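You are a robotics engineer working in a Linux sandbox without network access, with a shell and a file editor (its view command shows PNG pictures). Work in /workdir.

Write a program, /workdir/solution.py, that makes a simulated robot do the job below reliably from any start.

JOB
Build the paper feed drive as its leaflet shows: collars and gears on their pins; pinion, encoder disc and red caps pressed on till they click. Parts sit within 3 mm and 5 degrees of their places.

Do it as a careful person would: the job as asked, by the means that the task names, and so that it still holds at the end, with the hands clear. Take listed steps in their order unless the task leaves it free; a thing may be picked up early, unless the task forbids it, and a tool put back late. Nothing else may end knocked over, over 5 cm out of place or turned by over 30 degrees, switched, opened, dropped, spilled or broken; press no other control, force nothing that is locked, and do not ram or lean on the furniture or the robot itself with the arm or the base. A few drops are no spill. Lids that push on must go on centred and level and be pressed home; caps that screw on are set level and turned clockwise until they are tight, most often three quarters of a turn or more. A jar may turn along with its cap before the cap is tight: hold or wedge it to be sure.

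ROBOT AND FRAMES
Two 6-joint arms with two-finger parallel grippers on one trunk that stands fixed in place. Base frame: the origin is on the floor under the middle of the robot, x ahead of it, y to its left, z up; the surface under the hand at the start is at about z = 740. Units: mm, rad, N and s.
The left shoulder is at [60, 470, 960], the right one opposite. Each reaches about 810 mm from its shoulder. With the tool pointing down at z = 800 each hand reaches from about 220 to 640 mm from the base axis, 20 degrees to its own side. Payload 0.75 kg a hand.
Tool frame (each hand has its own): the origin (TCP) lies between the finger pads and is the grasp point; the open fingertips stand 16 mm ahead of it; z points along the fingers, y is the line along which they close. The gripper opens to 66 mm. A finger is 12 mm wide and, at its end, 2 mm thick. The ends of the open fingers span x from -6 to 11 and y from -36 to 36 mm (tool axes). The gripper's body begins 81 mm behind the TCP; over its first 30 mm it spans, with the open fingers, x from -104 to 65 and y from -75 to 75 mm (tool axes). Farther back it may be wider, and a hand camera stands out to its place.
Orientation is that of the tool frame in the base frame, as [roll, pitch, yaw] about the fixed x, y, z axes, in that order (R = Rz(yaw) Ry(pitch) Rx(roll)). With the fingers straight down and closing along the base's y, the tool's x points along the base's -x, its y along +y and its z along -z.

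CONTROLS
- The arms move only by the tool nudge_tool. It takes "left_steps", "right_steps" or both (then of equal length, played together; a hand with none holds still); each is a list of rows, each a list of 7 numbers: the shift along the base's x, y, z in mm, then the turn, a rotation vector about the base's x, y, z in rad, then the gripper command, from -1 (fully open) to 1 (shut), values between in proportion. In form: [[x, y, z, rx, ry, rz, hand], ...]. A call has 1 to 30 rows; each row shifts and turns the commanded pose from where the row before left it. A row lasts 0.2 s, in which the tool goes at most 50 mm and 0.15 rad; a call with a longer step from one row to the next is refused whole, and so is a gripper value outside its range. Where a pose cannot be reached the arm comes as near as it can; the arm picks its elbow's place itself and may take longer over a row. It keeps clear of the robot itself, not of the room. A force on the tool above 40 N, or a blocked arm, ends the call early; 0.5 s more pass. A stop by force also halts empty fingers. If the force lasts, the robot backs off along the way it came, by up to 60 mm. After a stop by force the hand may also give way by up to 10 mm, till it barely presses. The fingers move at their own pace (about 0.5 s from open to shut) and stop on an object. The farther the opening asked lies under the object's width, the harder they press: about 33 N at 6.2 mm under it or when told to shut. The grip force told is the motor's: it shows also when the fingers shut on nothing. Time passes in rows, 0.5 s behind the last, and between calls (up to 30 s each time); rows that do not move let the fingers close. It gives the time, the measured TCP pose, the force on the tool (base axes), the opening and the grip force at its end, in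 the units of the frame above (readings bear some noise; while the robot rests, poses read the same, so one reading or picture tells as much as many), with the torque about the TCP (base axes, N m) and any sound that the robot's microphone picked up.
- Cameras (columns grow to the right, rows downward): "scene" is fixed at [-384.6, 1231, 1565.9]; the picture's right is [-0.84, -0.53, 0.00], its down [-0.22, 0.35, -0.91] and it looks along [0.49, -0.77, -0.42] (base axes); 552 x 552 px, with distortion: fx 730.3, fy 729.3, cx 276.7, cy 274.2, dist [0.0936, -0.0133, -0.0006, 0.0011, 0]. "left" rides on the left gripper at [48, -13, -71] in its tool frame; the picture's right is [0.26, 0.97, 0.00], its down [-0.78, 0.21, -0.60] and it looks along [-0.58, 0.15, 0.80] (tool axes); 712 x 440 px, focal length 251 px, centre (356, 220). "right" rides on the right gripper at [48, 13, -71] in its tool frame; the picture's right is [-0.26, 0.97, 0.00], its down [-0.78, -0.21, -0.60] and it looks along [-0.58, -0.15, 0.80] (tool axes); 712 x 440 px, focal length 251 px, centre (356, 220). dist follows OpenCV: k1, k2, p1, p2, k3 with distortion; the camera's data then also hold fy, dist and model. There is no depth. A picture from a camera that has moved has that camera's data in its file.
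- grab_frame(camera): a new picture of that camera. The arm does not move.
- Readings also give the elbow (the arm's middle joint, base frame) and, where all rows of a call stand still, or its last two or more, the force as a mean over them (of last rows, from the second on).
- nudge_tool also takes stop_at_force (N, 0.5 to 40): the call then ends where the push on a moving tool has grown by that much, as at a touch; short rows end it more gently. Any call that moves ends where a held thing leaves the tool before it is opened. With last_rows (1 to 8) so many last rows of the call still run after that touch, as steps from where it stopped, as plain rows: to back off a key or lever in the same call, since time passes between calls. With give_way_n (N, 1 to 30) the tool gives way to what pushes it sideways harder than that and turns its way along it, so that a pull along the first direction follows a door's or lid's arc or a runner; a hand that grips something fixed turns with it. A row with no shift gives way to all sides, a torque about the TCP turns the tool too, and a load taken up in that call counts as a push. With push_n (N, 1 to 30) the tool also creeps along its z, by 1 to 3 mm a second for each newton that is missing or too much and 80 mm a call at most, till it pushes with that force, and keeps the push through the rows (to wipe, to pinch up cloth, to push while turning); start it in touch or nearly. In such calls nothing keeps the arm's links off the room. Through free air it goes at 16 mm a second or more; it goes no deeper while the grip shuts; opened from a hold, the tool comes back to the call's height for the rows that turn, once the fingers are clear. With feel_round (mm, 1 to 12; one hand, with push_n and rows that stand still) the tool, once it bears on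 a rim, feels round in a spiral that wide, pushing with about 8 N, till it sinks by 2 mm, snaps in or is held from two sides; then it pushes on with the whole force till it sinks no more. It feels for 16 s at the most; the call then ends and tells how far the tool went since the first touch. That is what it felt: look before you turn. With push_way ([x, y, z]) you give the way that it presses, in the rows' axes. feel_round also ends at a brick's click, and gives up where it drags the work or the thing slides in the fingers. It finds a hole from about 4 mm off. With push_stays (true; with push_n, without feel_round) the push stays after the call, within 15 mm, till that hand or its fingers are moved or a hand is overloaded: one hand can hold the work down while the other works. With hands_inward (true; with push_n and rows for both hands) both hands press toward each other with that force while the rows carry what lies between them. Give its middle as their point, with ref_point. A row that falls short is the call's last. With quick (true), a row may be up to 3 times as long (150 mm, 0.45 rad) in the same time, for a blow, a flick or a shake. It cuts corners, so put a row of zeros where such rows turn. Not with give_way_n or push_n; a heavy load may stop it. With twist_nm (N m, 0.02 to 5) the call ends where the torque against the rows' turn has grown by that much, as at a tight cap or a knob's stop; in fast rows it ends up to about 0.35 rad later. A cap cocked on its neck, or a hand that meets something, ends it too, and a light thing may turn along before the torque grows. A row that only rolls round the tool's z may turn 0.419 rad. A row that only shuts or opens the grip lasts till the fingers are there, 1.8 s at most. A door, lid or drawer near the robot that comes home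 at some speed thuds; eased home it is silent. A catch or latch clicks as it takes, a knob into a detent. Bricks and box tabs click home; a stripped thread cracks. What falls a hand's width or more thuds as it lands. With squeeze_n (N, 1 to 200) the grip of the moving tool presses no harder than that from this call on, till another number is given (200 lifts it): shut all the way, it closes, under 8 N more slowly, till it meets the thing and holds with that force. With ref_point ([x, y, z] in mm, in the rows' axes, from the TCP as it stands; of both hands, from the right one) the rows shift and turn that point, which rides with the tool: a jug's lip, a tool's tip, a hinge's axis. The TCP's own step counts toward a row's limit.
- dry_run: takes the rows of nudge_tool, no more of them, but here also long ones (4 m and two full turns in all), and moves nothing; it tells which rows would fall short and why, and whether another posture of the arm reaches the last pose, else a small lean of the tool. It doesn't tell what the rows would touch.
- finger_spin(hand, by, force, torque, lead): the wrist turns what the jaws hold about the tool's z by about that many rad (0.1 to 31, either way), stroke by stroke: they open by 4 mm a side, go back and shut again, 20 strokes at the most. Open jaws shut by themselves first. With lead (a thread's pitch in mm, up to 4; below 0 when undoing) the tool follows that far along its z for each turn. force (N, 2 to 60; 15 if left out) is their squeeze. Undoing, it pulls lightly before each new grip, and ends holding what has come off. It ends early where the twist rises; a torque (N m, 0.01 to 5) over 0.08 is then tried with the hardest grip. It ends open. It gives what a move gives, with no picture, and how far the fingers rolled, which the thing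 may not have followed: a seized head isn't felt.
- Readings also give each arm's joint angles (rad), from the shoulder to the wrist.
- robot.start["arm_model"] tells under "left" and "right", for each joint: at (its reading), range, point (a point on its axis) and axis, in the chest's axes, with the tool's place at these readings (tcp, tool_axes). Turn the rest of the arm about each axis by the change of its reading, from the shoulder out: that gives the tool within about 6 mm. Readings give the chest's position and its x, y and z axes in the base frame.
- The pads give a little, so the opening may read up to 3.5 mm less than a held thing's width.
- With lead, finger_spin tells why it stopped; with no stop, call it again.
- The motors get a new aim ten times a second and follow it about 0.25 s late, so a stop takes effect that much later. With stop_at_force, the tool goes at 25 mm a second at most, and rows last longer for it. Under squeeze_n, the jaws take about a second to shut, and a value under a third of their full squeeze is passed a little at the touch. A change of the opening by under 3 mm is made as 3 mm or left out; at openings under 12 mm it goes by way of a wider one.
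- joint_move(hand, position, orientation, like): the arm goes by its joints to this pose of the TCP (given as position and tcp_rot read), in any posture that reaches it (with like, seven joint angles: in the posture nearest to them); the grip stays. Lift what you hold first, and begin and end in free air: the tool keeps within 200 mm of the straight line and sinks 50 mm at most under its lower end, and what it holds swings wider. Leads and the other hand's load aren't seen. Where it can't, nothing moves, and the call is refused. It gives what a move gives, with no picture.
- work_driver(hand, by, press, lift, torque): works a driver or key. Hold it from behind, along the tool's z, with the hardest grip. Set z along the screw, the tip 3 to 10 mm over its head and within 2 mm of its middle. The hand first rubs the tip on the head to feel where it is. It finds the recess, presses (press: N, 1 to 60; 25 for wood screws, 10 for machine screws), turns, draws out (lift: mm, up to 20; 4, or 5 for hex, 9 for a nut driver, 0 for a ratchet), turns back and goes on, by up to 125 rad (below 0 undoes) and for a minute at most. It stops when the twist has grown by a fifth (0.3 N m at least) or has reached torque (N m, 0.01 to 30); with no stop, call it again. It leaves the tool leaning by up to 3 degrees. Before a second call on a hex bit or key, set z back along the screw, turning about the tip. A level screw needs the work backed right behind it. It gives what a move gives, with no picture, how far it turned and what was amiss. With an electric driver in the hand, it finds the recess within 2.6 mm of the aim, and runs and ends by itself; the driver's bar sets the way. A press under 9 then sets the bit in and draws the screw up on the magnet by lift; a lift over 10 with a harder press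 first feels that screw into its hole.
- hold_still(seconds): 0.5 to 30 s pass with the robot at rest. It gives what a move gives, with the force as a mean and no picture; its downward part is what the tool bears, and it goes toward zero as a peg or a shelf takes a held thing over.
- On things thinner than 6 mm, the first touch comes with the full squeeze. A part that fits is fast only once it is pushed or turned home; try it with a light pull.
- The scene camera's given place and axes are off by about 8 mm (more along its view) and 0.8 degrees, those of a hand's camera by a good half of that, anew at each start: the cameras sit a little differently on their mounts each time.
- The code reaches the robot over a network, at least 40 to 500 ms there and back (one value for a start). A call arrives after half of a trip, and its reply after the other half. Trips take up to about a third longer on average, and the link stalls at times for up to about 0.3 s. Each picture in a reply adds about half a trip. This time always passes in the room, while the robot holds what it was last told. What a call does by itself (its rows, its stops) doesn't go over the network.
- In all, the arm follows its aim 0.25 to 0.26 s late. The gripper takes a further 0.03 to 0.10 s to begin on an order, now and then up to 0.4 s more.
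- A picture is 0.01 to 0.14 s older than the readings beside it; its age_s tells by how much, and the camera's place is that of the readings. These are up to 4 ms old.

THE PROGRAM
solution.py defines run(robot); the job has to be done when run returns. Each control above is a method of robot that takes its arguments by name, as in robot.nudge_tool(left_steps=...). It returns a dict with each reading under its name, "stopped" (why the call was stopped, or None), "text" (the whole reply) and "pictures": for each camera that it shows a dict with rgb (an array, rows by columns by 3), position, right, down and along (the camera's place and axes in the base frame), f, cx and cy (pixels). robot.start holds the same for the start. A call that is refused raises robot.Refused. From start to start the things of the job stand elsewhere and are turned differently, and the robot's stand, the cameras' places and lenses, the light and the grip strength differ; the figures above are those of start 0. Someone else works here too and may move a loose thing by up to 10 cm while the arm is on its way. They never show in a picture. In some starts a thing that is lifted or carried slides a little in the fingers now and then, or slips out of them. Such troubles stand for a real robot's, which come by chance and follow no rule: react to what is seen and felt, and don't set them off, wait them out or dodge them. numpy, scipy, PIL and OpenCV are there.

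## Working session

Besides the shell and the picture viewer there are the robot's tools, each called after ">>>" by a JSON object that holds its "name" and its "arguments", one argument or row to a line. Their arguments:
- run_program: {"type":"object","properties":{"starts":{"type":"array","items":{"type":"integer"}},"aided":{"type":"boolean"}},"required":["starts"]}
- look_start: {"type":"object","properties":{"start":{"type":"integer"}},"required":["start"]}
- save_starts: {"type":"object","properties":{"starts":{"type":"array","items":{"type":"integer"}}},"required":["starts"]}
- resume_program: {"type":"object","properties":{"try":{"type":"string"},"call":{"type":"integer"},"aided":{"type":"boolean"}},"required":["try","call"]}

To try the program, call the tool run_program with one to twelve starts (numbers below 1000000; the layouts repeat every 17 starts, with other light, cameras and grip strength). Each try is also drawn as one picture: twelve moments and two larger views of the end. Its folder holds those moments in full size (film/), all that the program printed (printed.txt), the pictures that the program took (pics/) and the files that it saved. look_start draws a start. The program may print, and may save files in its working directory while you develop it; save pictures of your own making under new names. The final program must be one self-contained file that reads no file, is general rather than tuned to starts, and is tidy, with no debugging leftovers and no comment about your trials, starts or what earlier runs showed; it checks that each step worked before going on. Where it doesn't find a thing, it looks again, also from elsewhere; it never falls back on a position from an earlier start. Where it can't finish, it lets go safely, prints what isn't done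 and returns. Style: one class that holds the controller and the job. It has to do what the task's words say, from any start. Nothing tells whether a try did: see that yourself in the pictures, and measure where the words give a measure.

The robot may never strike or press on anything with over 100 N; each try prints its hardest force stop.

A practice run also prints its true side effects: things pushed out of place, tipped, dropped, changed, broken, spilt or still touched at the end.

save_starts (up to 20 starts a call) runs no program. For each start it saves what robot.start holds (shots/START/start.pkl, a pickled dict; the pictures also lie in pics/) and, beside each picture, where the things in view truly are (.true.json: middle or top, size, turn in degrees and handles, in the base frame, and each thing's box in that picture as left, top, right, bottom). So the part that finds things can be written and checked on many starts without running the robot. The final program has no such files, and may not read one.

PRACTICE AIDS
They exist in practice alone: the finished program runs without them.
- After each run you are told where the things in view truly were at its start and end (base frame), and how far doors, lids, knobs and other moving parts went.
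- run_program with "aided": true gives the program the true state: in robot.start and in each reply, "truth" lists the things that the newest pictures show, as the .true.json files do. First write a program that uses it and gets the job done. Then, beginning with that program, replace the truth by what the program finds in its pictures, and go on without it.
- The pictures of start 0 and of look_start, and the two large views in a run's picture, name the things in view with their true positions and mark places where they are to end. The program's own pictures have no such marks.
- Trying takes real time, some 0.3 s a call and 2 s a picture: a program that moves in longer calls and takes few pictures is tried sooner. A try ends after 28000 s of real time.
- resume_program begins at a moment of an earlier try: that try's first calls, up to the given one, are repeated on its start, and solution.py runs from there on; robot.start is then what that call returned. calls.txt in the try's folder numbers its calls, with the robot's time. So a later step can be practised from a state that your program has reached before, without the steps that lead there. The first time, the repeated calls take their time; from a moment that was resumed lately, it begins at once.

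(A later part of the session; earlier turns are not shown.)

View /workdir/tmp/a.png

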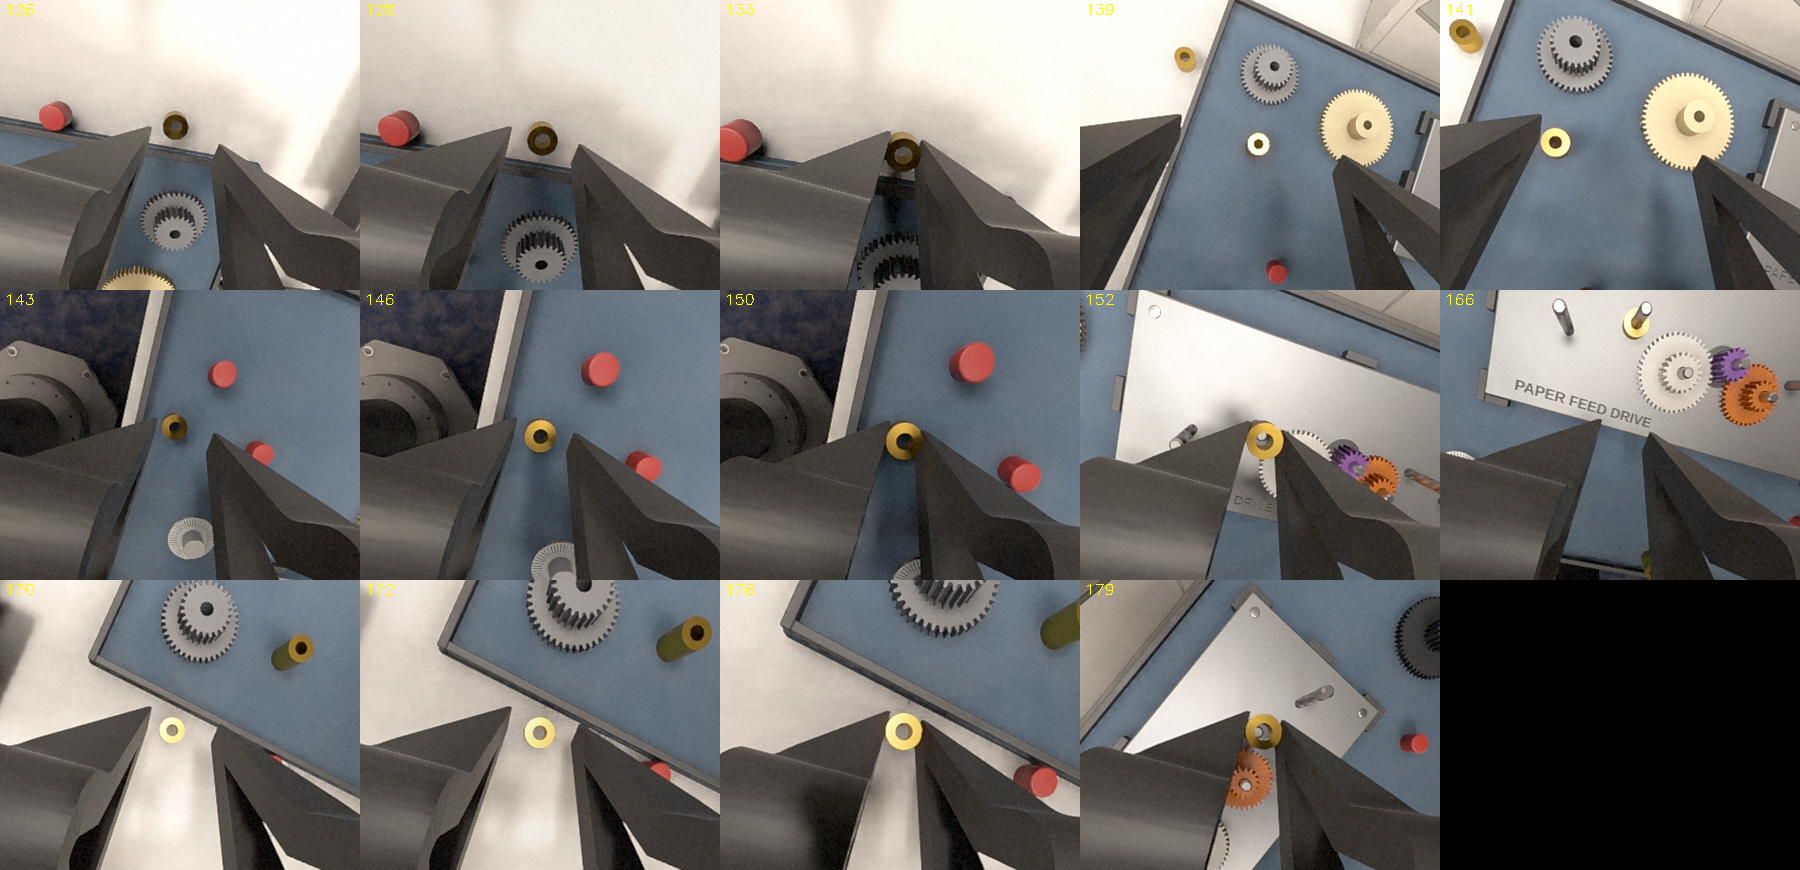

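>>> {"name": "run_program", "arguments": {
  "starts": [52009,52010,52011,52012,52013,52014,52015,52016,52017,52018,52019,52020]
}}

```text
start 52009: the program ran to its end; ended at 784 s after 466 calls; force stops 0; side effects: none; picture: runs/035_start52009/film.png
truly, at the start (base frame, mm): white gear middle [507.0, -155.0, 755.0], turned -90.0 degrees; black gear middle [360.0, -227.0, 755.0], turned 128.0 degrees; short collar middle [570.0, 339.0, 744.0], turned 97.0 degrees; cream gear middle [500.0, 210.0, 755.0], turned -90.0 degrees; tall collar middle [357.0, 270.0, 755.0], turned -139.0 degrees; orange gear middle [350.0, -137.0, 755.0], turned -3.0 degrees; grey gear middle [472.0, 288.0, 755.0], turned -100.0 degrees; short collar middle [393.0, 156.0, 750.0], turned 27.0 degrees; green gear middle [507.0, -238.0, 755.0], turned -90.0 degrees; tall collar middle [319.0, 175.0, 755.0], turned 60.0 degrees; motor pinion middle [392.0, 111.0, 755.0], turned 169.0 degrees; encoder disc middle [402.0, 200.0, 753.0], turned 53.0 degrees; retaining cap middle [334.0, 11.0, 752.0], turned -17.0 degrees; retaining cap middle [320.0, 270.0, 752.0], turned -30.0 degrees; retaining cap middle [390.0, 28.0, 752.0], turned 111.0 degrees; retaining cap middle [413.0, -125.0, 752.0], turned -29.0 degrees
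truly, at the end (base frame, mm): white gear middle [461.0, 48.0, 765.0], turned -57.0 degrees; black gear middle [480.0, 79.0, 774.0], turned -145.0 degrees; cream gear middle [467.0, 115.0, 783.0], turned -108.0 degrees; tall collar middle [465.0, -62.0, 765.0], turned 128.0 degrees; orange gear middle [463.0, -4.0, 765.0], turned 35.0 degrees; grey gear middle [477.0, -29.0, 774.0], turned -164.0 degrees; green gear middle [465.0, -63.0, 783.0], turned -57.0 degrees; tall collar middle [467.0, 114.0, 765.0], turned -12.0 degrees; motor pinion middle [474.0, 20.0, 765.0], turned 155.0 degrees; encoder disc middle [474.0, 20.0, 781.0], turned 12.0 degrees; retaining cap middle [461.0, 48.0, 781.0], turned 11.0 degrees; retaining cap middle [467.0, 114.0, 799.0], turned 129.0 degrees; retaining cap middle [463.0, -4.0, 781.0], turned 110.0 degrees; retaining cap middle [480.0, 79.0, 790.0], turned 8.0 degrees; retaining cap middle [465.0, -63.0, 799.0], turned -88.0 degrees; retaining cap middle [477.0, -29.0, 790.0], turned -172.0 degrees

start 52010: the program ran to its end; ended at 852 s after 466 calls; force stops 0; side effects: none; picture: runs/035_start52010/film.png
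truly, at the start (base frame, mm): white gear middle [441.0, -112.0, 755.0], turned 115.0 degrees; black gear middle [370.0, -110.0, 755.0], turned -90.0 degrees; short collar middle [334.0, 260.0, 750.0], turned -43.0 degrees; cream gear middle [450.0, 260.0, 755.0], turned -90.0 degrees; tall collar middle [480.0, 393.0, 749.0], turned 121.0 degrees; orange gear middle [325.0, -199.0, 755.0], turned -163.0 degrees; grey gear middle [462.0, 335.0, 755.0], turned -90.0 degrees; short collar middle [342.0, 154.0, 750.0], turned 27.0 degrees; green gear middle [433.0, -207.0, 755.0], turned -50.0 degrees; tall collar middle [358.0, 394.0, 749.0], turned -32.0 degrees; motor pinion middle [285.0, 274.0, 755.0], turned -12.0 degrees; encoder disc middle [305.0, 210.0, 753.0], turned -93.0 degrees; retaining cap middle [279.0, 364.0, 752.0], turned 155.0 degrees; retaining cap middle [275.0, 51.0, 752.0], turned -126.0 degrees; retaining cap middle [370.0, -170.0, 752.0], turned -9.0 degrees; retaining cap middle [273.0, -167.0, 752.0], turned -28.0 degrees
truly, at the end (base frame, mm): white gear middle [412.0, 98.0, 765.0], turned 145.0 degrees; black gear middle [430.0, 130.0, 774.0], turned -34.0 degrees; cream gear middle [417.0, 165.0, 783.0], turned -117.0 degrees; tall collar middle [416.0, 164.0, 765.0], turned 17.0 degrees; orange gear middle [413.0, 46.0, 765.0], turned -84.0 degrees; grey gear middle [428.0, 22.0, 774.0], turned -152.0 degrees; green gear middle [415.0, -13.0, 783.0], turned -10.0 degrees; tall collar middle [415.0, -13.0, 765.0], turned -144.0 degrees; encoder disc middle [424.0, 70.0, 781.0], turned 177.0 degrees; retaining cap middle [411.0, 98.0, 781.0], turned 43.0 degrees; retaining cap middle [430.0, 130.0, 790.0], turned 33.0 degrees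; retaining cap middle [427.0, 22.0, 790.0], turned 70.0 degrees; retaining cap middle [415.0, -12.0, 799.0], turned -174.0 degrees; retaining cap middle [413.0, 47.0, 781.0], turned 101.0 degrees; retaining cap middle [417.0, 165.0, 799.0], turned -74.0 degrees; waste ink beaker middle [570.0, -365.0, 778.0], turned -90.0 degrees

start 52011: the program ran to its end; ended at 853 s after 479 calls; force stops 0; side effects: none; picture: runs/035_start52011/film.png
truly, at the start (base frame, mm): white gear middle [557.0, -155.0, 755.0], turned -90.0 degrees; black gear middle [479.0, -205.0, 755.0], turned -62.0 degrees; short collar middle [508.0, 311.0, 750.0], turned -62.0 degrees; cream gear middle [550.0, 210.0, 755.0], turned -90.0 degrees; tall collar middle [431.0, 64.0, 755.0], turned 54.0 degrees; orange gear middle [427.0, 15.0, 755.0], turned 127.0 degrees; grey gear middle [562.0, 285.0, 755.0], turned -90.0 degrees; short collar middle [372.0, 150.0, 750.0], turned -44.0 degrees; green gear middle [557.0, -238.0, 755.0], turned -90.0 degrees; tall collar middle [454.0, 265.0, 755.0], turned -96.0 degrees; motor pinion middle [385.0, 99.0, 755.0], turned 25.0 degrees; encoder disc middle [433.0, 163.0, 753.0], turned -100.0 degrees; retaining cap middle [379.0, 292.0, 752.0], turned -35.0 degrees; retaining cap middle [621.0, 257.0, 746.0], turned -7.0 degrees; retaining cap middle [391.0, -244.0, 752.0], turned -3.0 degrees; retaining cap middle [372.0, 234.0, 752.0], turned -56.0 degrees
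truly, at the end (base frame, mm): white gear middle [512.0, 48.0, 765.0], turned -53.0 degrees; black gear middle [529.0, 80.0, 774.0], turned 2.0 degrees; cream gear middle [517.0, 115.0, 783.0], turned -107.0 degrees; tall collar middle [514.0, -62.0, 765.0], turned 41.0 degrees; orange gear middle [513.0, -4.0, 765.0], turned 120.0 degrees; grey gear middle [528.0, -28.0, 774.0], turned -145.0 degrees; green gear middle [515.0, -62.0, 783.0], turned -60.0 degrees; tall collar middle [517.0, 115.0, 765.0], turned -128.0 degrees; encoder disc middle [524.0, 20.0, 781.0], turned -142.0 degrees; retaining cap middle [513.0, -4.0, 781.0], turned -106.0 degrees; retaining cap middle [517.0, 115.0, 799.0], turned -16.0 degrees; retaining cap middle [530.0, 79.0, 790.0], turned 51.0 degrees; retaining cap middle [511.0, 48.0, 781.0], turned -86.0 degrees; retaining cap middle [527.0, -28.0, 790.0], turned 87.0 degrees; retaining cap middle [515.0, -62.0, 799.0], turned -117.0 degrees; waste ink beaker middle [670.0, -415.0, 778.0], turned -90.0 degrees

start 52012: the program ran to its end; ended at 979 s after 558 calls; force stops 0; side effects: none; picture: runs/035_start52012/film.png
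truly, at the start (base frame, mm): white gear middle [607.0, -105.0, 755.0], turned -90.0 degrees; black gear middle [520.0, -110.0, 755.0], turned -90.0 degrees; short collar middle [442.0, 387.0, 744.0], turned -144.0 degrees; cream gear middle [600.0, 260.0, 755.0], turned -90.0 degrees; tall collar middle [469.0, 240.0, 755.0], turned 118.0 degrees; orange gear middle [512.0, -188.0, 755.0], turned 141.0 degrees; grey gear middle [549.0, 342.0, 755.0], turned 33.0 degrees; short collar middle [668.0, 343.0, 744.0], turned -154.0 degrees; green gear middle [607.0, -188.0, 755.0], turned -90.0 degrees; tall collar middle [430.0, 286.0, 755.0], turned 37.0 degrees; motor pinion middle [454.0, 73.0, 755.0], turned 156.0 degrees; encoder disc middle [466.0, 191.0, 753.0], turned -4.0 degrees; retaining cap middle [498.0, 304.0, 752.0], turned -139.0 degrees; retaining cap middle [459.0, -29.0, 752.0], turned 31.0 degrees; retaining cap middle [467.0, -70.0, 752.0], turned 7.0 degrees; retaining cap middle [488.0, -24.0, 752.0], turned 92.0 degrees
truly, at the end (base frame, mm): white gear middle [562.0, 98.0, 765.0], turned -62.0 degrees; black gear middle [580.0, 129.0, 774.0], turned -48.0 degrees; cream gear middle [567.0, 165.0, 783.0], turned -100.0 degrees; tall collar middle [565.0, -13.0, 765.0], turned 74.0 degrees; orange gear middle [563.0, 46.0, 765.0], turned 170.0 degrees; grey gear middle [578.0, 22.0, 774.0], turned -22.0 degrees; green gear middle [565.0, -13.0, 783.0], turned -60.0 degrees; encoder disc middle [574.0, 70.0, 781.0], turned -37.0 degrees; retaining cap middle [580.0, 129.0, 790.0], turned -178.0 degrees; retaining cap middle [563.0, 46.0, 781.0], turned 30.0 degrees; retaining cap middle [577.0, 22.0, 790.0], turned 6.0 degrees; retaining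 cap middle [561.0, 98.0, 781.0], turned 96.0 degrees; retaining cap middle [567.0, 164.0, 799.0], turned -111.0 degrees; retaining cap middle [565.0, -13.0, 799.0], turned -40.0 degrees; blue job board middle [532.0, 70.0, 747.0], turned -90.0 degrees; drive frame middle [574.0, 80.0, 773.0], turned -90.0 degrees

start 52013: the program ran to its end; ended at 1113 s after 515 calls; force stops 0; side effects: none; picture: runs/035_start52013/film.png
truly, at the start (base frame, mm): white gear middle [507.0, -155.0, 755.0], turned -90.0 degrees; black gear middle [384.0, -160.0, 755.0], turned -94.0 degrees; short collar middle [324.0, 313.0, 750.0], turned -151.0 degrees; cream gear middle [389.0, 214.0, 755.0], turned -91.0 degrees; tall collar middle [569.0, 299.0, 749.0], turned -14.0 degrees; orange gear middle [365.0, -262.0, 755.0], turned 74.0 degrees; grey gear middle [512.0, 285.0, 755.0], turned -90.0 degrees; short collar middle [336.0, 54.0, 750.0], turned 42.0 degrees; green gear middle [529.0, -238.0, 755.0], turned -120.0 degrees; tall collar middle [322.0, 151.0, 755.0], turned 40.0 degrees; motor pinion middle [389.0, -87.0, 755.0], turned 42.0 degrees; encoder disc middle [383.0, 25.0, 753.0], turned 78.0 degrees; retaining cap middle [413.0, 277.0, 752.0], turned -104.0 degrees; retaining cap middle [366.0, 147.0, 752.0], turned -91.0 degrees; retaining cap middle [332.0, -33.0, 752.0], turned 93.0 degrees; retaining cap middle [432.0, -247.0, 752.0], turned -11.0 degrees
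truly, at the end (base frame, mm): white gear middle [462.0, 48.0, 765.0], turned -60.0 degrees; black gear middle [480.0, 80.0, 774.0], turned -17.0 degrees; cream gear middle [467.0, 114.0, 783.0], turned -123.0 degrees; tall collar middle [467.0, 114.0, 765.0], turned -28.0 degrees; orange gear middle [463.0, -4.0, 765.0], turned 133.0 degrees; grey gear middle [477.0, -29.0, 774.0], turned -147.0 degrees; green gear middle [465.0, -63.0, 783.0], turned -88.0 degrees; tall collar middle [465.0, -63.0, 765.0], turned -88.0 degrees; encoder disc middle [474.0, 20.0, 781.0], turned 78.0 degrees; retaining cap middle [461.0, 48.0, 781.0], turned -151.0 degrees; retaining cap middle [480.0, 79.0, 790.0], turned -157.0 degrees; retaining cap middle [465.0, -62.0, 799.0], turned 63.0 degrees; retaining cap middle [477.0, -28.0, 790.0], turned 32.0 degrees; retaining cap middle [463.0, -4.0, 781.0], turned 63.0 degrees; retaining cap middle [467.0, 114.0, 799.0], turned -56.0 degrees; waste ink beaker middle [620.0, -415.0, 778.0], turned -90.0 degrees
the white gear is no longer where it was

start 52014: the program ran to its end; ended at 568 s after 261 calls; force stops 12, the hardest at 40 N; side effects: none; picture: runs/035_start52014/film.png
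truly, at the start (base frame, mm): white gear middle [435.0, -151.0, 755.0], turned -136.0 degrees; black gear middle [528.0, -233.0, 755.0], turned -171.0 degrees; short collar middle [504.0, 154.0, 750.0], turned -15.0 degrees; cream gear middle [600.0, 160.0, 755.0], turned -90.0 degrees; tall collar middle [468.0, 344.0, 749.0], turned -142.0 degrees; orange gear middle [619.0, -316.0, 755.0], turned -131.0 degrees; grey gear middle [612.0, 235.0, 755.0], turned -90.0 degrees; short collar middle [435.0, 221.0, 750.0], turned -177.0 degrees; green gear middle [436.0, -300.0, 755.0], turned -172.0 degrees; tall collar middle [571.0, 231.0, 755.0], turned -10.0 degrees; motor pinion middle [478.0, 199.0, 755.0], turned 177.0 degrees; encoder disc middle [530.0, 198.0, 753.0], turned 23.0 degrees; retaining cap middle [498.0, -120.0, 752.0], turned 90.0 degrees; retaining cap middle [493.0, -15.0, 752.0], turned -179.0 degrees; retaining cap middle [602.0, -263.0, 752.0], turned -92.0 degrees; retaining cap middle [420.0, -39.0, 752.0], turned -100.0 degrees
truly, at the end (base frame, mm): white gear middle [435.0, -151.0, 755.0], turned -136.0 degrees; black gear middle [528.0, -233.0, 755.0], turned -171.0 degrees; short collar middle [504.0, 154.0, 750.0], turned -15.0 degrees; cream gear middle [600.0, 160.0, 755.0], turned -90.0 degrees; tall collar middle [468.0, 344.0, 749.0], turned -142.0 degrees; orange gear middle [619.0, -316.0, 755.0], turned -131.0 degrees; grey gear middle [612.0, 235.0, 755.0], turned -90.0 degrees; short collar middle [435.0, 221.0, 750.0], turned -177.0 degrees; green gear middle [435.0, -300.0, 755.0], turned -172.0 degrees; tall collar middle [571.0, 231.0, 755.0], turned -10.0 degrees; motor pinion middle [574.0, -31.0, 765.0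], turned -163.0 degrees; encoder disc middle [530.0, 198.0, 753.0], turned 23.0 degrees; retaining cap middle [498.0, -120.0, 752.0], turned 90.0 degrees; retaining cap middle [493.0, -15.0, 752.0], turned -179.0 degrees; retaining cap middle [602.0, -263.0, 752.0], turned -92.0 degrees; retaining cap middle [420.0, -39.0, 752.0], turned -100.0 degrees
the motor pinion does not sit on its pin
no way was found to take the motor pinion to its pin
the right arm was stopped on its way
the motor pinion slipped out of the fingers
the right arm was stopped on its way
the motor pinion slipped out of the fingers
the right arm was stopped on its way
the right arm was stopped on its way
the motor pinion slipped out of the fingers
the right arm was stopped on its way
the motor pinion slipped out of the fingers
not done: the motor pinion is not on the motor pin
not done: the orange gear is not on the orange pin
not done: the white gear is not on the white pin
not done: the short collar is not on the black pin
not done: the short collar is not on the grey pin
not done: the tall collar is not on the green pin
not done: the tall collar is not on the cream pin
not done: the grey gear is not on the grey pin
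not done: the black gear is not on the black pin
not done: the green gear is not on the green pin
not done: the cream gear is not on the cream pin
not done: the retaining cap is not on the orange pin
not done: the retaining cap is not on the white pin
not done: the retaining cap is not on the black pin
not done: the retaining cap is not on the grey pin
not done: the retaining cap is not on the green pin
not done: the retaining cap is not on the cream pin
not done: the encoder disc is not on the motor pin

start 52015: the program ran to its end; ended at 981 s after 521 calls; force stops 0; side effects: none; picture: runs/035_start52015/film.png
truly, at the start (base frame, mm): white gear middle [607.0, -105.0, 755.0], turned -90.0 degrees; black gear middle [514.0, -127.0, 755.0], turned 5.0 degrees; short collar middle [419.0, 315.0, 750.0], turned -97.0 degrees; cream gear middle [600.0, 260.0, 755.0], turned -90.0 degrees; tall collar middle [502.0, 391.0, 749.0], turned 87.0 degrees; orange gear middle [458.0, -17.0, 755.0], turned 23.0 degrees; grey gear middle [612.0, 335.0, 755.0], turned -90.0 degrees; short collar middle [482.0, 361.0, 750.0], turned 37.0 degrees; green gear middle [624.0, -200.0, 755.0], turned -136.0 degrees; tall collar middle [478.0, 313.0, 755.0], turned -64.0 degrees; motor pinion middle [467.0, 119.0, 755.0], turned -33.0 degrees; encoder disc middle [443.0, 236.0, 753.0], turned 129.0 degrees; retaining cap middle [464.0, 32.0, 752.0], turned -148.0 degrees; retaining cap middle [420.0, 98.0, 752.0], turned -46.0 degrees; retaining cap middle [600.0, 395.0, 746.0], turned 63.0 degrees; retaining cap middle [496.0, 34.0, 752.0], turned 175.0 degrees
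truly, at the end (base frame, mm): white gear middle [562.0, 98.0, 765.0], turned -60.0 degrees; black gear middle [580.0, 130.0, 774.0], turned 40.0 degrees; cream gear middle [567.0, 165.0, 783.0], turned -100.0 degrees; tall collar middle [567.0, 165.0, 765.0], turned -7.0 degrees; orange gear middle [564.0, 46.0, 765.0], turned 34.0 degrees; grey gear middle [577.0, 22.0, 774.0], turned -139.0 degrees; green gear middle [565.0, -12.0, 783.0], turned -105.0 degrees; tall collar middle [564.0, -12.0, 765.0], turned -115.0 degrees; encoder disc middle [574.0, 70.0, 781.0], turned 88.0 degrees; retaining cap middle [563.0, 47.0, 781.0], turned -153.0 degrees; retaining cap middle [580.0, 130.0, 790.0], turned -52.0 degrees; retaining cap middle [567.0, 165.0, 799.0], turned -36.0 degrees; retaining cap middle [561.0, 98.0, 781.0], turned -178.0 degrees; retaining cap middle [577.0, 22.0, 790.0], turned 111.0 degrees; retaining cap middle [565.0, -12.0, 799.0], turned 27.0 degrees; waste ink beaker middle [720.0, -365.0, 778.0], turned -90.0 degrees
the retaining cap is no longer where it was

start 52016: the program ran to its end; ended at 899 s after 483 calls; force stops 0; side effects: none; picture: runs/035_start52016/film.png
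truly, at the start (base frame, mm): white gear middle [313.0, -77.0, 755.0], turned -92.0 degrees; black gear middle [370.0, -160.0, 755.0], turned -90.0 degrees; short collar middle [411.0, 308.0, 750.0], turned 158.0 degrees; cream gear middle [450.0, 210.0, 755.0], turned -90.0 degrees; tall collar middle [517.0, 257.0, 749.0], turned 47.0 degrees; orange gear middle [289.0, -176.0, 755.0], turned -62.0 degrees; grey gear middle [462.0, 285.0, 755.0], turned -90.0 degrees; short collar middle [289.0, 303.0, 750.0], turned -133.0 degrees; green gear middle [457.0, -238.0, 755.0], turned -90.0 degrees; tall collar middle [346.0, 64.0, 755.0], turned -137.0 degrees; motor pinion middle [372.0, 190.0, 755.0], turned -90.0 degrees; encoder disc middle [300.0, 220.0, 753.0], turned 96.0 degrees; retaining cap middle [291.0, 175.0, 752.0], turned 29.0 degrees; retaining cap middle [327.0, 150.0, 752.0], turned 162.0 degrees; retaining cap middle [279.0, 337.0, 746.0], turned -109.0 degrees; retaining cap middle [336.0, -253.0, 752.0], turned 50.0 degrees
truly, at the end (base frame, mm): white gear middle [412.0, 48.0, 765.0], turned -3.0 degrees; black gear middle [430.0, 80.0, 774.0], turned -12.0 degrees; cream gear middle [417.0, 115.0, 783.0], turned -116.0 degrees; tall collar middle [417.0, 114.0, 765.0], turned 35.0 degrees; orange gear middle [413.0, -3.0, 765.0], turned 43.0 degrees; grey gear middle [428.0, -28.0, 774.0], turned -148.0 degrees; green gear middle [415.0, -63.0, 783.0], turned -49.0 degrees; tall collar middle [415.0, -62.0, 765.0], turned -165.0 degrees; encoder disc middle [424.0, 21.0, 781.0], turned -21.0 degrees; retaining cap middle [415.0, -62.0, 799.0], turned -94.0 degrees; retaining cap middle [430.0, 80.0, 790.0], turned 86.0 degrees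; retaining cap middle [417.0, 115.0, 799.0], turned 122.0 degrees; retaining cap middle [427.0, -28.0, 790.0], turned 115.0 degrees; retaining cap middle [413.0, -3.0, 781.0], turned 35.0 degrees; retaining cap middle [412.0, 48.0, 782.0], turned -133.0 degrees; waste ink beaker middle [570.0, -415.0, 778.0], turned -90.0 degrees

start 52017: the program ran to its end; ended at 1159 s after 596 calls; force stops 0; side effects: none; picture: runs/035_start52017/film.png
truly, at the start (base frame, mm): white gear middle [609.0, -200.0, 755.0], turned 91.0 degrees; black gear middle [603.0, -113.0, 755.0], turned 76.0 degrees; short collar middle [476.0, 255.0, 750.0], turned 149.0 degrees; cream gear middle [525.0, 310.0, 755.0], turned 96.0 degrees; tall collar middle [551.0, 256.0, 755.0], turned -108.0 degrees; orange gear middle [538.0, -157.0, 755.0], turned -170.0 degrees; grey gear middle [612.0, 335.0, 755.0], turned -90.0 degrees; short collar middle [478.0, 104.0, 750.0], turned 49.0 degrees; green gear middle [442.0, -172.0, 755.0], turned -48.0 degrees; tall collar middle [429.0, 132.0, 755.0], turned 174.0 degrees; motor pinion middle [646.0, 397.0, 747.0], turned -40.0 degrees; encoder disc middle [431.0, 255.0, 753.0], turned -40.0 degrees; retaining cap middle [475.0, 209.0, 752.0], turned 19.0 degrees; retaining cap middle [430.0, 15.0, 752.0], turned -9.0 degrees; retaining cap middle [444.0, 336.0, 752.0], turned 78.0 degrees; retaining cap middle [434.0, -33.0, 752.0], turned -37.0 degrees
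truly, at the end (base frame, mm): white gear middle [561.0, 98.0, 765.0], turned 126.0 degrees; black gear middle [580.0, 129.0, 774.0], turned 115.0 degrees; cream gear middle [567.0, 165.0, 783.0], turned 69.0 degrees; tall collar middle [567.0, 165.0, 765.0], turned -122.0 degrees; orange gear middle [563.0, 46.0, 765.0], turned -139.0 degrees; grey gear middle [577.0, 22.0, 774.0], turned -139.0 degrees; green gear middle [565.0, -13.0, 783.0], turned -7.0 degrees; tall collar middle [565.0, -12.0, 765.0], turned 144.0 degrees; encoder disc middle [574.0, 71.0, 781.0], turned -86.0 degrees; retaining cap middle [565.0, -12.0, 799.0], turned -23.0 degrees; retaining cap middle [563.0, 47.0, 781.0], turned -12.0 degrees; retaining cap middle [567.0, 165.0, 799.0], turned 39.0 degrees; retaining cap middle [561.0, 98.0, 781.0], turned -15.0 degrees; retaining cap middle [577.0, 22.0, 790.0], turned -123.0 degrees; retaining cap middle [580.0, 130.0, 790.0], turned -159.0 degrees; waste ink beaker middle [720.0, -365.0, 778.0], turned -90.0 degrees
the tall collar is no longer where it was

start 52018: the program ran to its end; ended at 842 s after 458 calls; force stops 0; side effects: none; picture: runs/035_start52018/film.png
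truly, at the start (base frame, mm): white gear middle [442.0, -147.0, 755.0], turned 171.0 degrees; black gear middle [313.0, -223.0, 755.0], turned 76.0 degrees; short collar middle [384.0, 253.0, 750.0], turned 157.0 degrees; cream gear middle [450.0, 210.0, 755.0], turned -90.0 degrees; tall collar middle [348.0, 318.0, 755.0], turned 135.0 degrees; orange gear middle [377.0, -245.0, 755.0], turned -90.0 degrees; grey gear middle [462.0, 285.0, 755.0], turned -90.0 degrees; short collar middle [278.0, 84.0, 750.0], turned 113.0 degrees; green gear middle [471.0, -261.0, 755.0], turned -81.0 degrees; tall collar middle [338.0, 28.0, 755.0], turned 95.0 degrees; motor pinion middle [285.0, 115.0, 755.0], turned 5.0 degrees; encoder disc middle [294.0, 276.0, 753.0], turned 60.0 degrees; retaining cap middle [417.0, 305.0, 752.0], turned 79.0 degrees; retaining cap middle [353.0, 187.0, 752.0], turned 38.0 degrees; retaining cap middle [297.0, -61.0, 752.0], turned -47.0 degrees; retaining cap middle [277.0, -4.0, 752.0], turned -51.0 degrees
truly, at the end (base frame, mm): white gear middle [412.0, 48.0, 765.0], turned -169.0 degrees; black gear middle [430.0, 80.0, 774.0], turned -167.0 degrees; cream gear middle [417.0, 115.0, 783.0], turned -109.0 degrees; tall collar middle [415.0, -62.0, 765.0], turned 25.0 degrees; orange gear middle [413.0, -3.0, 765.0], turned -50.0 degrees; grey gear middle [427.0, -28.0, 774.0], turned -148.0 degrees; green gear middle [415.0, -62.0, 783.0], turned -44.0 degrees; tall collar middle [417.0, 115.0, 765.0], turned 125.0 degrees; motor pinion middle [424.0, 21.0, 765.0], turned 52.0 degrees; encoder disc middle [424.0, 21.0, 781.0], turned -65.0 degrees; retaining cap middle [413.0, -3.0, 781.0], turned 11.0 degrees; retaining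 cap middle [411.0, 48.0, 781.0], turned -35.0 degrees; retaining cap middle [430.0, 80.0, 790.0], turned 30.0 degrees; retaining cap middle [417.0, 115.0, 799.0], turned 89.0 degrees; retaining cap middle [427.0, -28.0, 790.0], turned 174.0 degrees; retaining cap middle [415.0, -62.0, 799.0], turned 108.0 degrees

start 52019: the program ran to its end; ended at 764 s after 442 calls; force stops 0; side effects: none; picture: runs/035_start52019/film.png
truly, at the start (base frame, mm): white gear middle [463.0, -149.0, 755.0], turned 98.0 degrees; black gear middle [305.0, -158.0, 755.0], turned -115.0 degrees; short collar middle [353.0, 382.0, 750.0], turned 24.0 degrees; cream gear middle [450.0, 310.0, 755.0], turned -90.0 degrees; tall collar middle [361.0, 442.0, 749.0], turned -71.0 degrees; orange gear middle [308.0, -39.0, 755.0], turned -66.0 degrees; grey gear middle [446.0, 403.0, 755.0], turned 17.0 degrees; short collar middle [280.0, 252.0, 750.0], turned 156.0 degrees; green gear middle [397.0, -92.0, 755.0], turned -7.0 degrees; tall collar middle [283.0, 394.0, 755.0], turned -38.0 degrees; motor pinion middle [277.0, 162.0, 755.0], turned -133.0 degrees; encoder disc middle [327.0, 284.0, 753.0], turned 114.0 degrees; retaining cap middle [270.0, 310.0, 752.0], turned -171.0 degrees; retaining cap middle [288.0, 56.0, 752.0], turned 75.0 degrees; retaining cap middle [269.0, 204.0, 752.0], turned -131.0 degrees; retaining cap middle [314.0, -91.0, 752.0], turned -50.0 degrees
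truly, at the end (base frame, mm): white gear middle [412.0, 148.0, 765.0], turned 141.0 degrees; black gear middle [429.0, 180.0, 774.0], turned -40.0 degrees; cream gear middle [417.0, 215.0, 783.0], turned -111.0 degrees; orange gear middle [413.0, 97.0, 765.0], turned -34.0 degrees; grey gear middle [427.0, 72.0, 774.0], turned -49.0 degrees; green gear middle [415.0, 38.0, 783.0], turned 2.0 degrees; tall collar middle [415.0, 37.0, 765.0], turned -143.0 degrees; motor pinion middle [424.0, 121.0, 765.0], turned 110.0 degrees; encoder disc middle [424.0, 121.0, 781.0], turned 51.0 degrees; retaining cap middle [415.0, 38.0, 799.0], turned -21.0 degrees; retaining cap middle [427.0, 72.0, 790.0], turned -16.0 degrees; retaining cap middle [417.0, 215.0, 799.0], turned 57.0 degrees; retaining cap middle [412.0, 148.0, 781.0], turned -5.0 degrees; retaining cap middle [413.0, 97.0, 781.0], turned 158.0 degrees; retaining cap middle [430.0, 180.0, 790.0], turned 80.0 degrees; waste ink beaker middle [570.0, -315.0, 778.0], turned -90.0 degrees

start 52020: the program ran to its end; ended at 1049 s after 538 calls; force stops 0; side effects: none; picture: runs/035_start52020/film.png
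truly, at the start (base frame, mm): white gear middle [391.0, -246.0, 755.0], turned 90.0 degrees; black gear middle [466.0, -196.0, 755.0], turned 8.0 degrees; short collar middle [476.0, 147.0, 750.0], turned 32.0 degrees; cream gear middle [550.0, 160.0, 755.0], turned -90.0 degrees; tall collar middle [565.0, 290.0, 749.0], turned -122.0 degrees; orange gear middle [401.0, -157.0, 755.0], turned -95.0 degrees; grey gear middle [562.0, 235.0, 755.0], turned -90.0 degrees; short collar middle [407.0, 251.0, 750.0], turned -25.0 degrees; green gear middle [534.0, -292.0, 755.0], turned -18.0 degrees; tall collar middle [441.0, 178.0, 755.0], turned -19.0 degrees; motor pinion middle [511.0, 240.0, 755.0], turned 9.0 degrees; encoder disc middle [432.0, 100.0, 753.0], turned -83.0 degrees; retaining cap middle [542.0, -221.0, 752.0], turned 164.0 degrees; retaining cap middle [423.0, 216.0, 752.0], turned -16.0 degrees; retaining cap middle [467.0, 227.0, 752.0], turned -155.0 degrees; retaining cap middle [406.0, 164.0, 752.0], turned 38.0 degrees
truly, at the end (base frame, mm): white gear middle [511.0, -3.0, 765.0], turned 139.0 degrees; black gear middle [530.0, 29.0, 774.0], turned 51.0 degrees; cream gear middle [516.0, 64.0, 783.0], turned -99.0 degrees; orange gear middle [513.0, -55.0, 765.0], turned -73.0 degrees; grey gear middle [527.0, -79.0, 774.0], turned -170.0 degrees; green gear middle [514.0, -113.0, 783.0], turned 14.0 degrees; tall collar middle [515.0, -114.0, 765.0], turned -59.0 degrees; motor pinion middle [524.0, -31.0, 765.0], turned -71.0 degrees; encoder disc middle [524.0, -31.0, 781.0], turned -93.0 degrees; retaining cap middle [527.0, -79.0, 790.0], turned 180.0 degrees; retaining cap middle [517.0, 64.0, 799.0], turned -47.0 degrees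; retaining cap middle [530.0, 28.0, 790.0], turned 159.0 degrees; retaining cap middle [515.0, -113.0, 799.0], turned 3.0 degrees; retaining cap middle [513.0, -55.0, 781.0], turned 153.0 degrees; retaining cap middle [511.0, -3.0, 781.0], turned -151.0 degrees; waste ink beaker middle [670.0, -465.0, 778.0], turned -90.0 degrees
```

```bash
cd /workdir && wc -l core.py parts.py main.py && ls runs/035_start52014 && cat runs/035_start52014/printed.txt && head -150 runs/035_start52014/calls.txt
```

```text
  372 core.py
  395 parts.py
  890 main.py
 1657 total
calls.txt
film
film.png
pics
printed.txt
solution.py
the motor pinion does not sit on its pin
no way was found to take the motor pinion to its pin
the right arm was stopped on its way
the motor pinion slipped out of the fingers
the right arm was stopped on its way
the motor pinion slipped out of the fingers
the right arm was stopped on its way
the right arm was stopped on its way
the motor pinion slipped out of the fingers
the right arm was stopped on its way
the motor pinion slipped out of the fingers
not done: the motor pinion is not on the motor pin
not done: the orange gear is not on the orange pin
not done: the white gear is not on the white pin
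not done: the short collar is not on the black pin
not done: the short collar is not on the grey pin
not done: the tall collar is not on the green pin
not done: the tall collar is not on the cream pin
not done: the grey gear is not on the grey pin
not done: the black gear is not on the black pin
not done: the green gear is not on the green pin
not done: the cream gear is not on the cream pin
not done: the retaining cap is not on the orange pin
not done: the retaining cap is not on the white pin
not done: the retaining cap is not on the black pin
not done: the retaining cap is not on the grey pin
not done: the retaining cap is not on the green pin
not done: the retaining cap is not on the cream pin
not done: the encoder disc is not on the motor pin
1 6.7 s nudge_tool
2 8.9 s nudge_tool
3 15.6 s nudge_tool
4 17.1 s nudge_tool
5 20.7 s nudge_tool
6 20.9 s grab_frame
7 21.4 s grab_frame
8 27.2 s nudge_tool
9 27.5 s grab_frame
10 31.1 s nudge_tool
11 31.3 s grab_frame
12 34.4 s nudge_tool
13 34.6 s grab_frame
14 37.6 s nudge_tool
15 37.8 s grab_frame
16 40.9 s nudge_tool
17 41.1 s grab_frame
18 46.0 s nudge_tool
19 49.5 s nudge_tool
20 49.7 s grab_frame
21 50.3 s grab_frame
22 54.3 s nudge_tool
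23 54.5 s grab_frame
24 58.1 s nudge_tool
25 58.3 s grab_frame
26 62.7 s nudge_tool
27 62.9 s grab_frame
28 65.4 s nudge_tool
29 65.6 s grab_frame
30 67.9 s nudge_tool
31 69.4 s nudge_tool
32 70.5 s nudge_tool
33 70.7 s grab_frame
34 75.4 s nudge_tool
35 75.6 s grab_frame
36 78.2 s nudge_tool
37 79.8 s nudge_tool
38 81.0 s nudge_tool
39 82.9 s nudge_tool
40 85.0 s nudge_tool
41 85.2 s grab_frame
42 91.5 s nudge_tool
43 96.7 s nudge_tool
44 96.9 s grab_frame
45 99.4 s nudge_tool
46 99.7 s grab_frame
47 101.7 s nudge_tool
48 103.4 s nudge_tool
49 104.8 s nudge_tool
50 105.0 s grab_frame
51 112.0 s nudge_tool
52 118.7 s nudge_tool
53 118.9 s grab_frame
54 120.8 s nudge_tool
55 122.3 s nudge_tool
56 123.8 s nudge_tool
57 125.4 s nudge_tool
58 127.3 s nudge_tool
59 129.1 s nudge_tool
60 131.0 s nudge_tool
61 132.1 s nudge_tool
62 134.1 s nudge_tool
63 137.2 s nudge_tool
64 137.5 s grab_frame
65 144.6 s nudge_tool
66 150.3 s nudge_tool
67 150.5 s grab_frame
68 152.4 s nudge_tool
69 154.0 s nudge_tool
70 155.1 s nudge_tool
71 156.8 s nudge_tool
72 158.7 s nudge_tool
73 160.2 s nudge_tool
74 164.3 s nudge_tool
75 165.8 s nudge_tool
76 166.9 s nudge_tool
77 169.1 s nudge_tool
78 175.8 s nudge_tool
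79 181.6 s nudge_tool
80 181.8 s grab_frame
81 188.7 s nudge_tool
82 193.4 s nudge_tool
83 193.7 s grab_frame
84 195.6 s nudge_tool
85 197.3 s nudge_tool
86 200.1 s nudge_tool
87 200.3 s grab_frame
88 203.4 s nudge_tool
89 203.6 s grab_frame
90 206.1 s nudge_tool
91 206.3 s grab_frame
92 209.2 s nudge_tool
93 209.4 s grab_frame
94 212.6 s nudge_tool
95 212.8 s grab_frame
96 215.9 s nudge_tool
97 216.1 s grab_frame
98 219.2 s nudge_tool
99 219.3 s grab_frame
100 222.5 s nudge_tool
101 222.7 s grab_frame
102 225.3 s nudge_tool
103 225.6 s grab_frame
104 229.2 s nudge_tool
105 229.4 s grab_frame
106 232.1 s nudge_tool
107 235.5 s nudge_tool
108 235.8 s grab_frame
109 239.1 s nudge_tool
110 239.3 s grab_frame
111 242.2 s nudge_tool
112 242.4 s grab_frame
113 245.9 s nudge_tool
114 246.1 s grab_frame
115 249.6 s nudge_tool
116 249.8 s grab_frame
117 252.8 s nudge_tool
118 252.9 s grab_frame
119 260.6 s nudge_tool
120 265.9 s nudge_tool
121 266.1 s grab_frame
122 268.5 s nudge_tool
123 268.7 s grab_frame
124 270.8 s nudge_tool
125 272.6 s nudge_tool
126 273.7 s nudge_tool
127 273.9 s grab_frame
128 275.8 s nudge_tool
129 277.4 s nudge_tool
130 279.1 s nudge_tool
131 281.7 s nudge_tool
132 282.8 s nudge_tool
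133 285.1 s nudge_tool
134 286.8 s nudge_tool
135 293.6 s nudge_tool
136 297.9 s nudge_tool
137 298.1 s grab_frame
138 301.5 s nudge_tool
139 301.7 s grab_frame
140 304.2 s nudge_tool
141 304.4 s grab_frame
142 307.4 s nudge_tool
143 307.6 s grab_frame
144 311.1 s nudge_tool
145 311.3 s grab_frame
146 313.8 s nudge_tool
147 314.0 s grab_frame
148 317.2 s nudge_tool
149 317.4 s grab_frame
150 320.8 s nudge_tool
```

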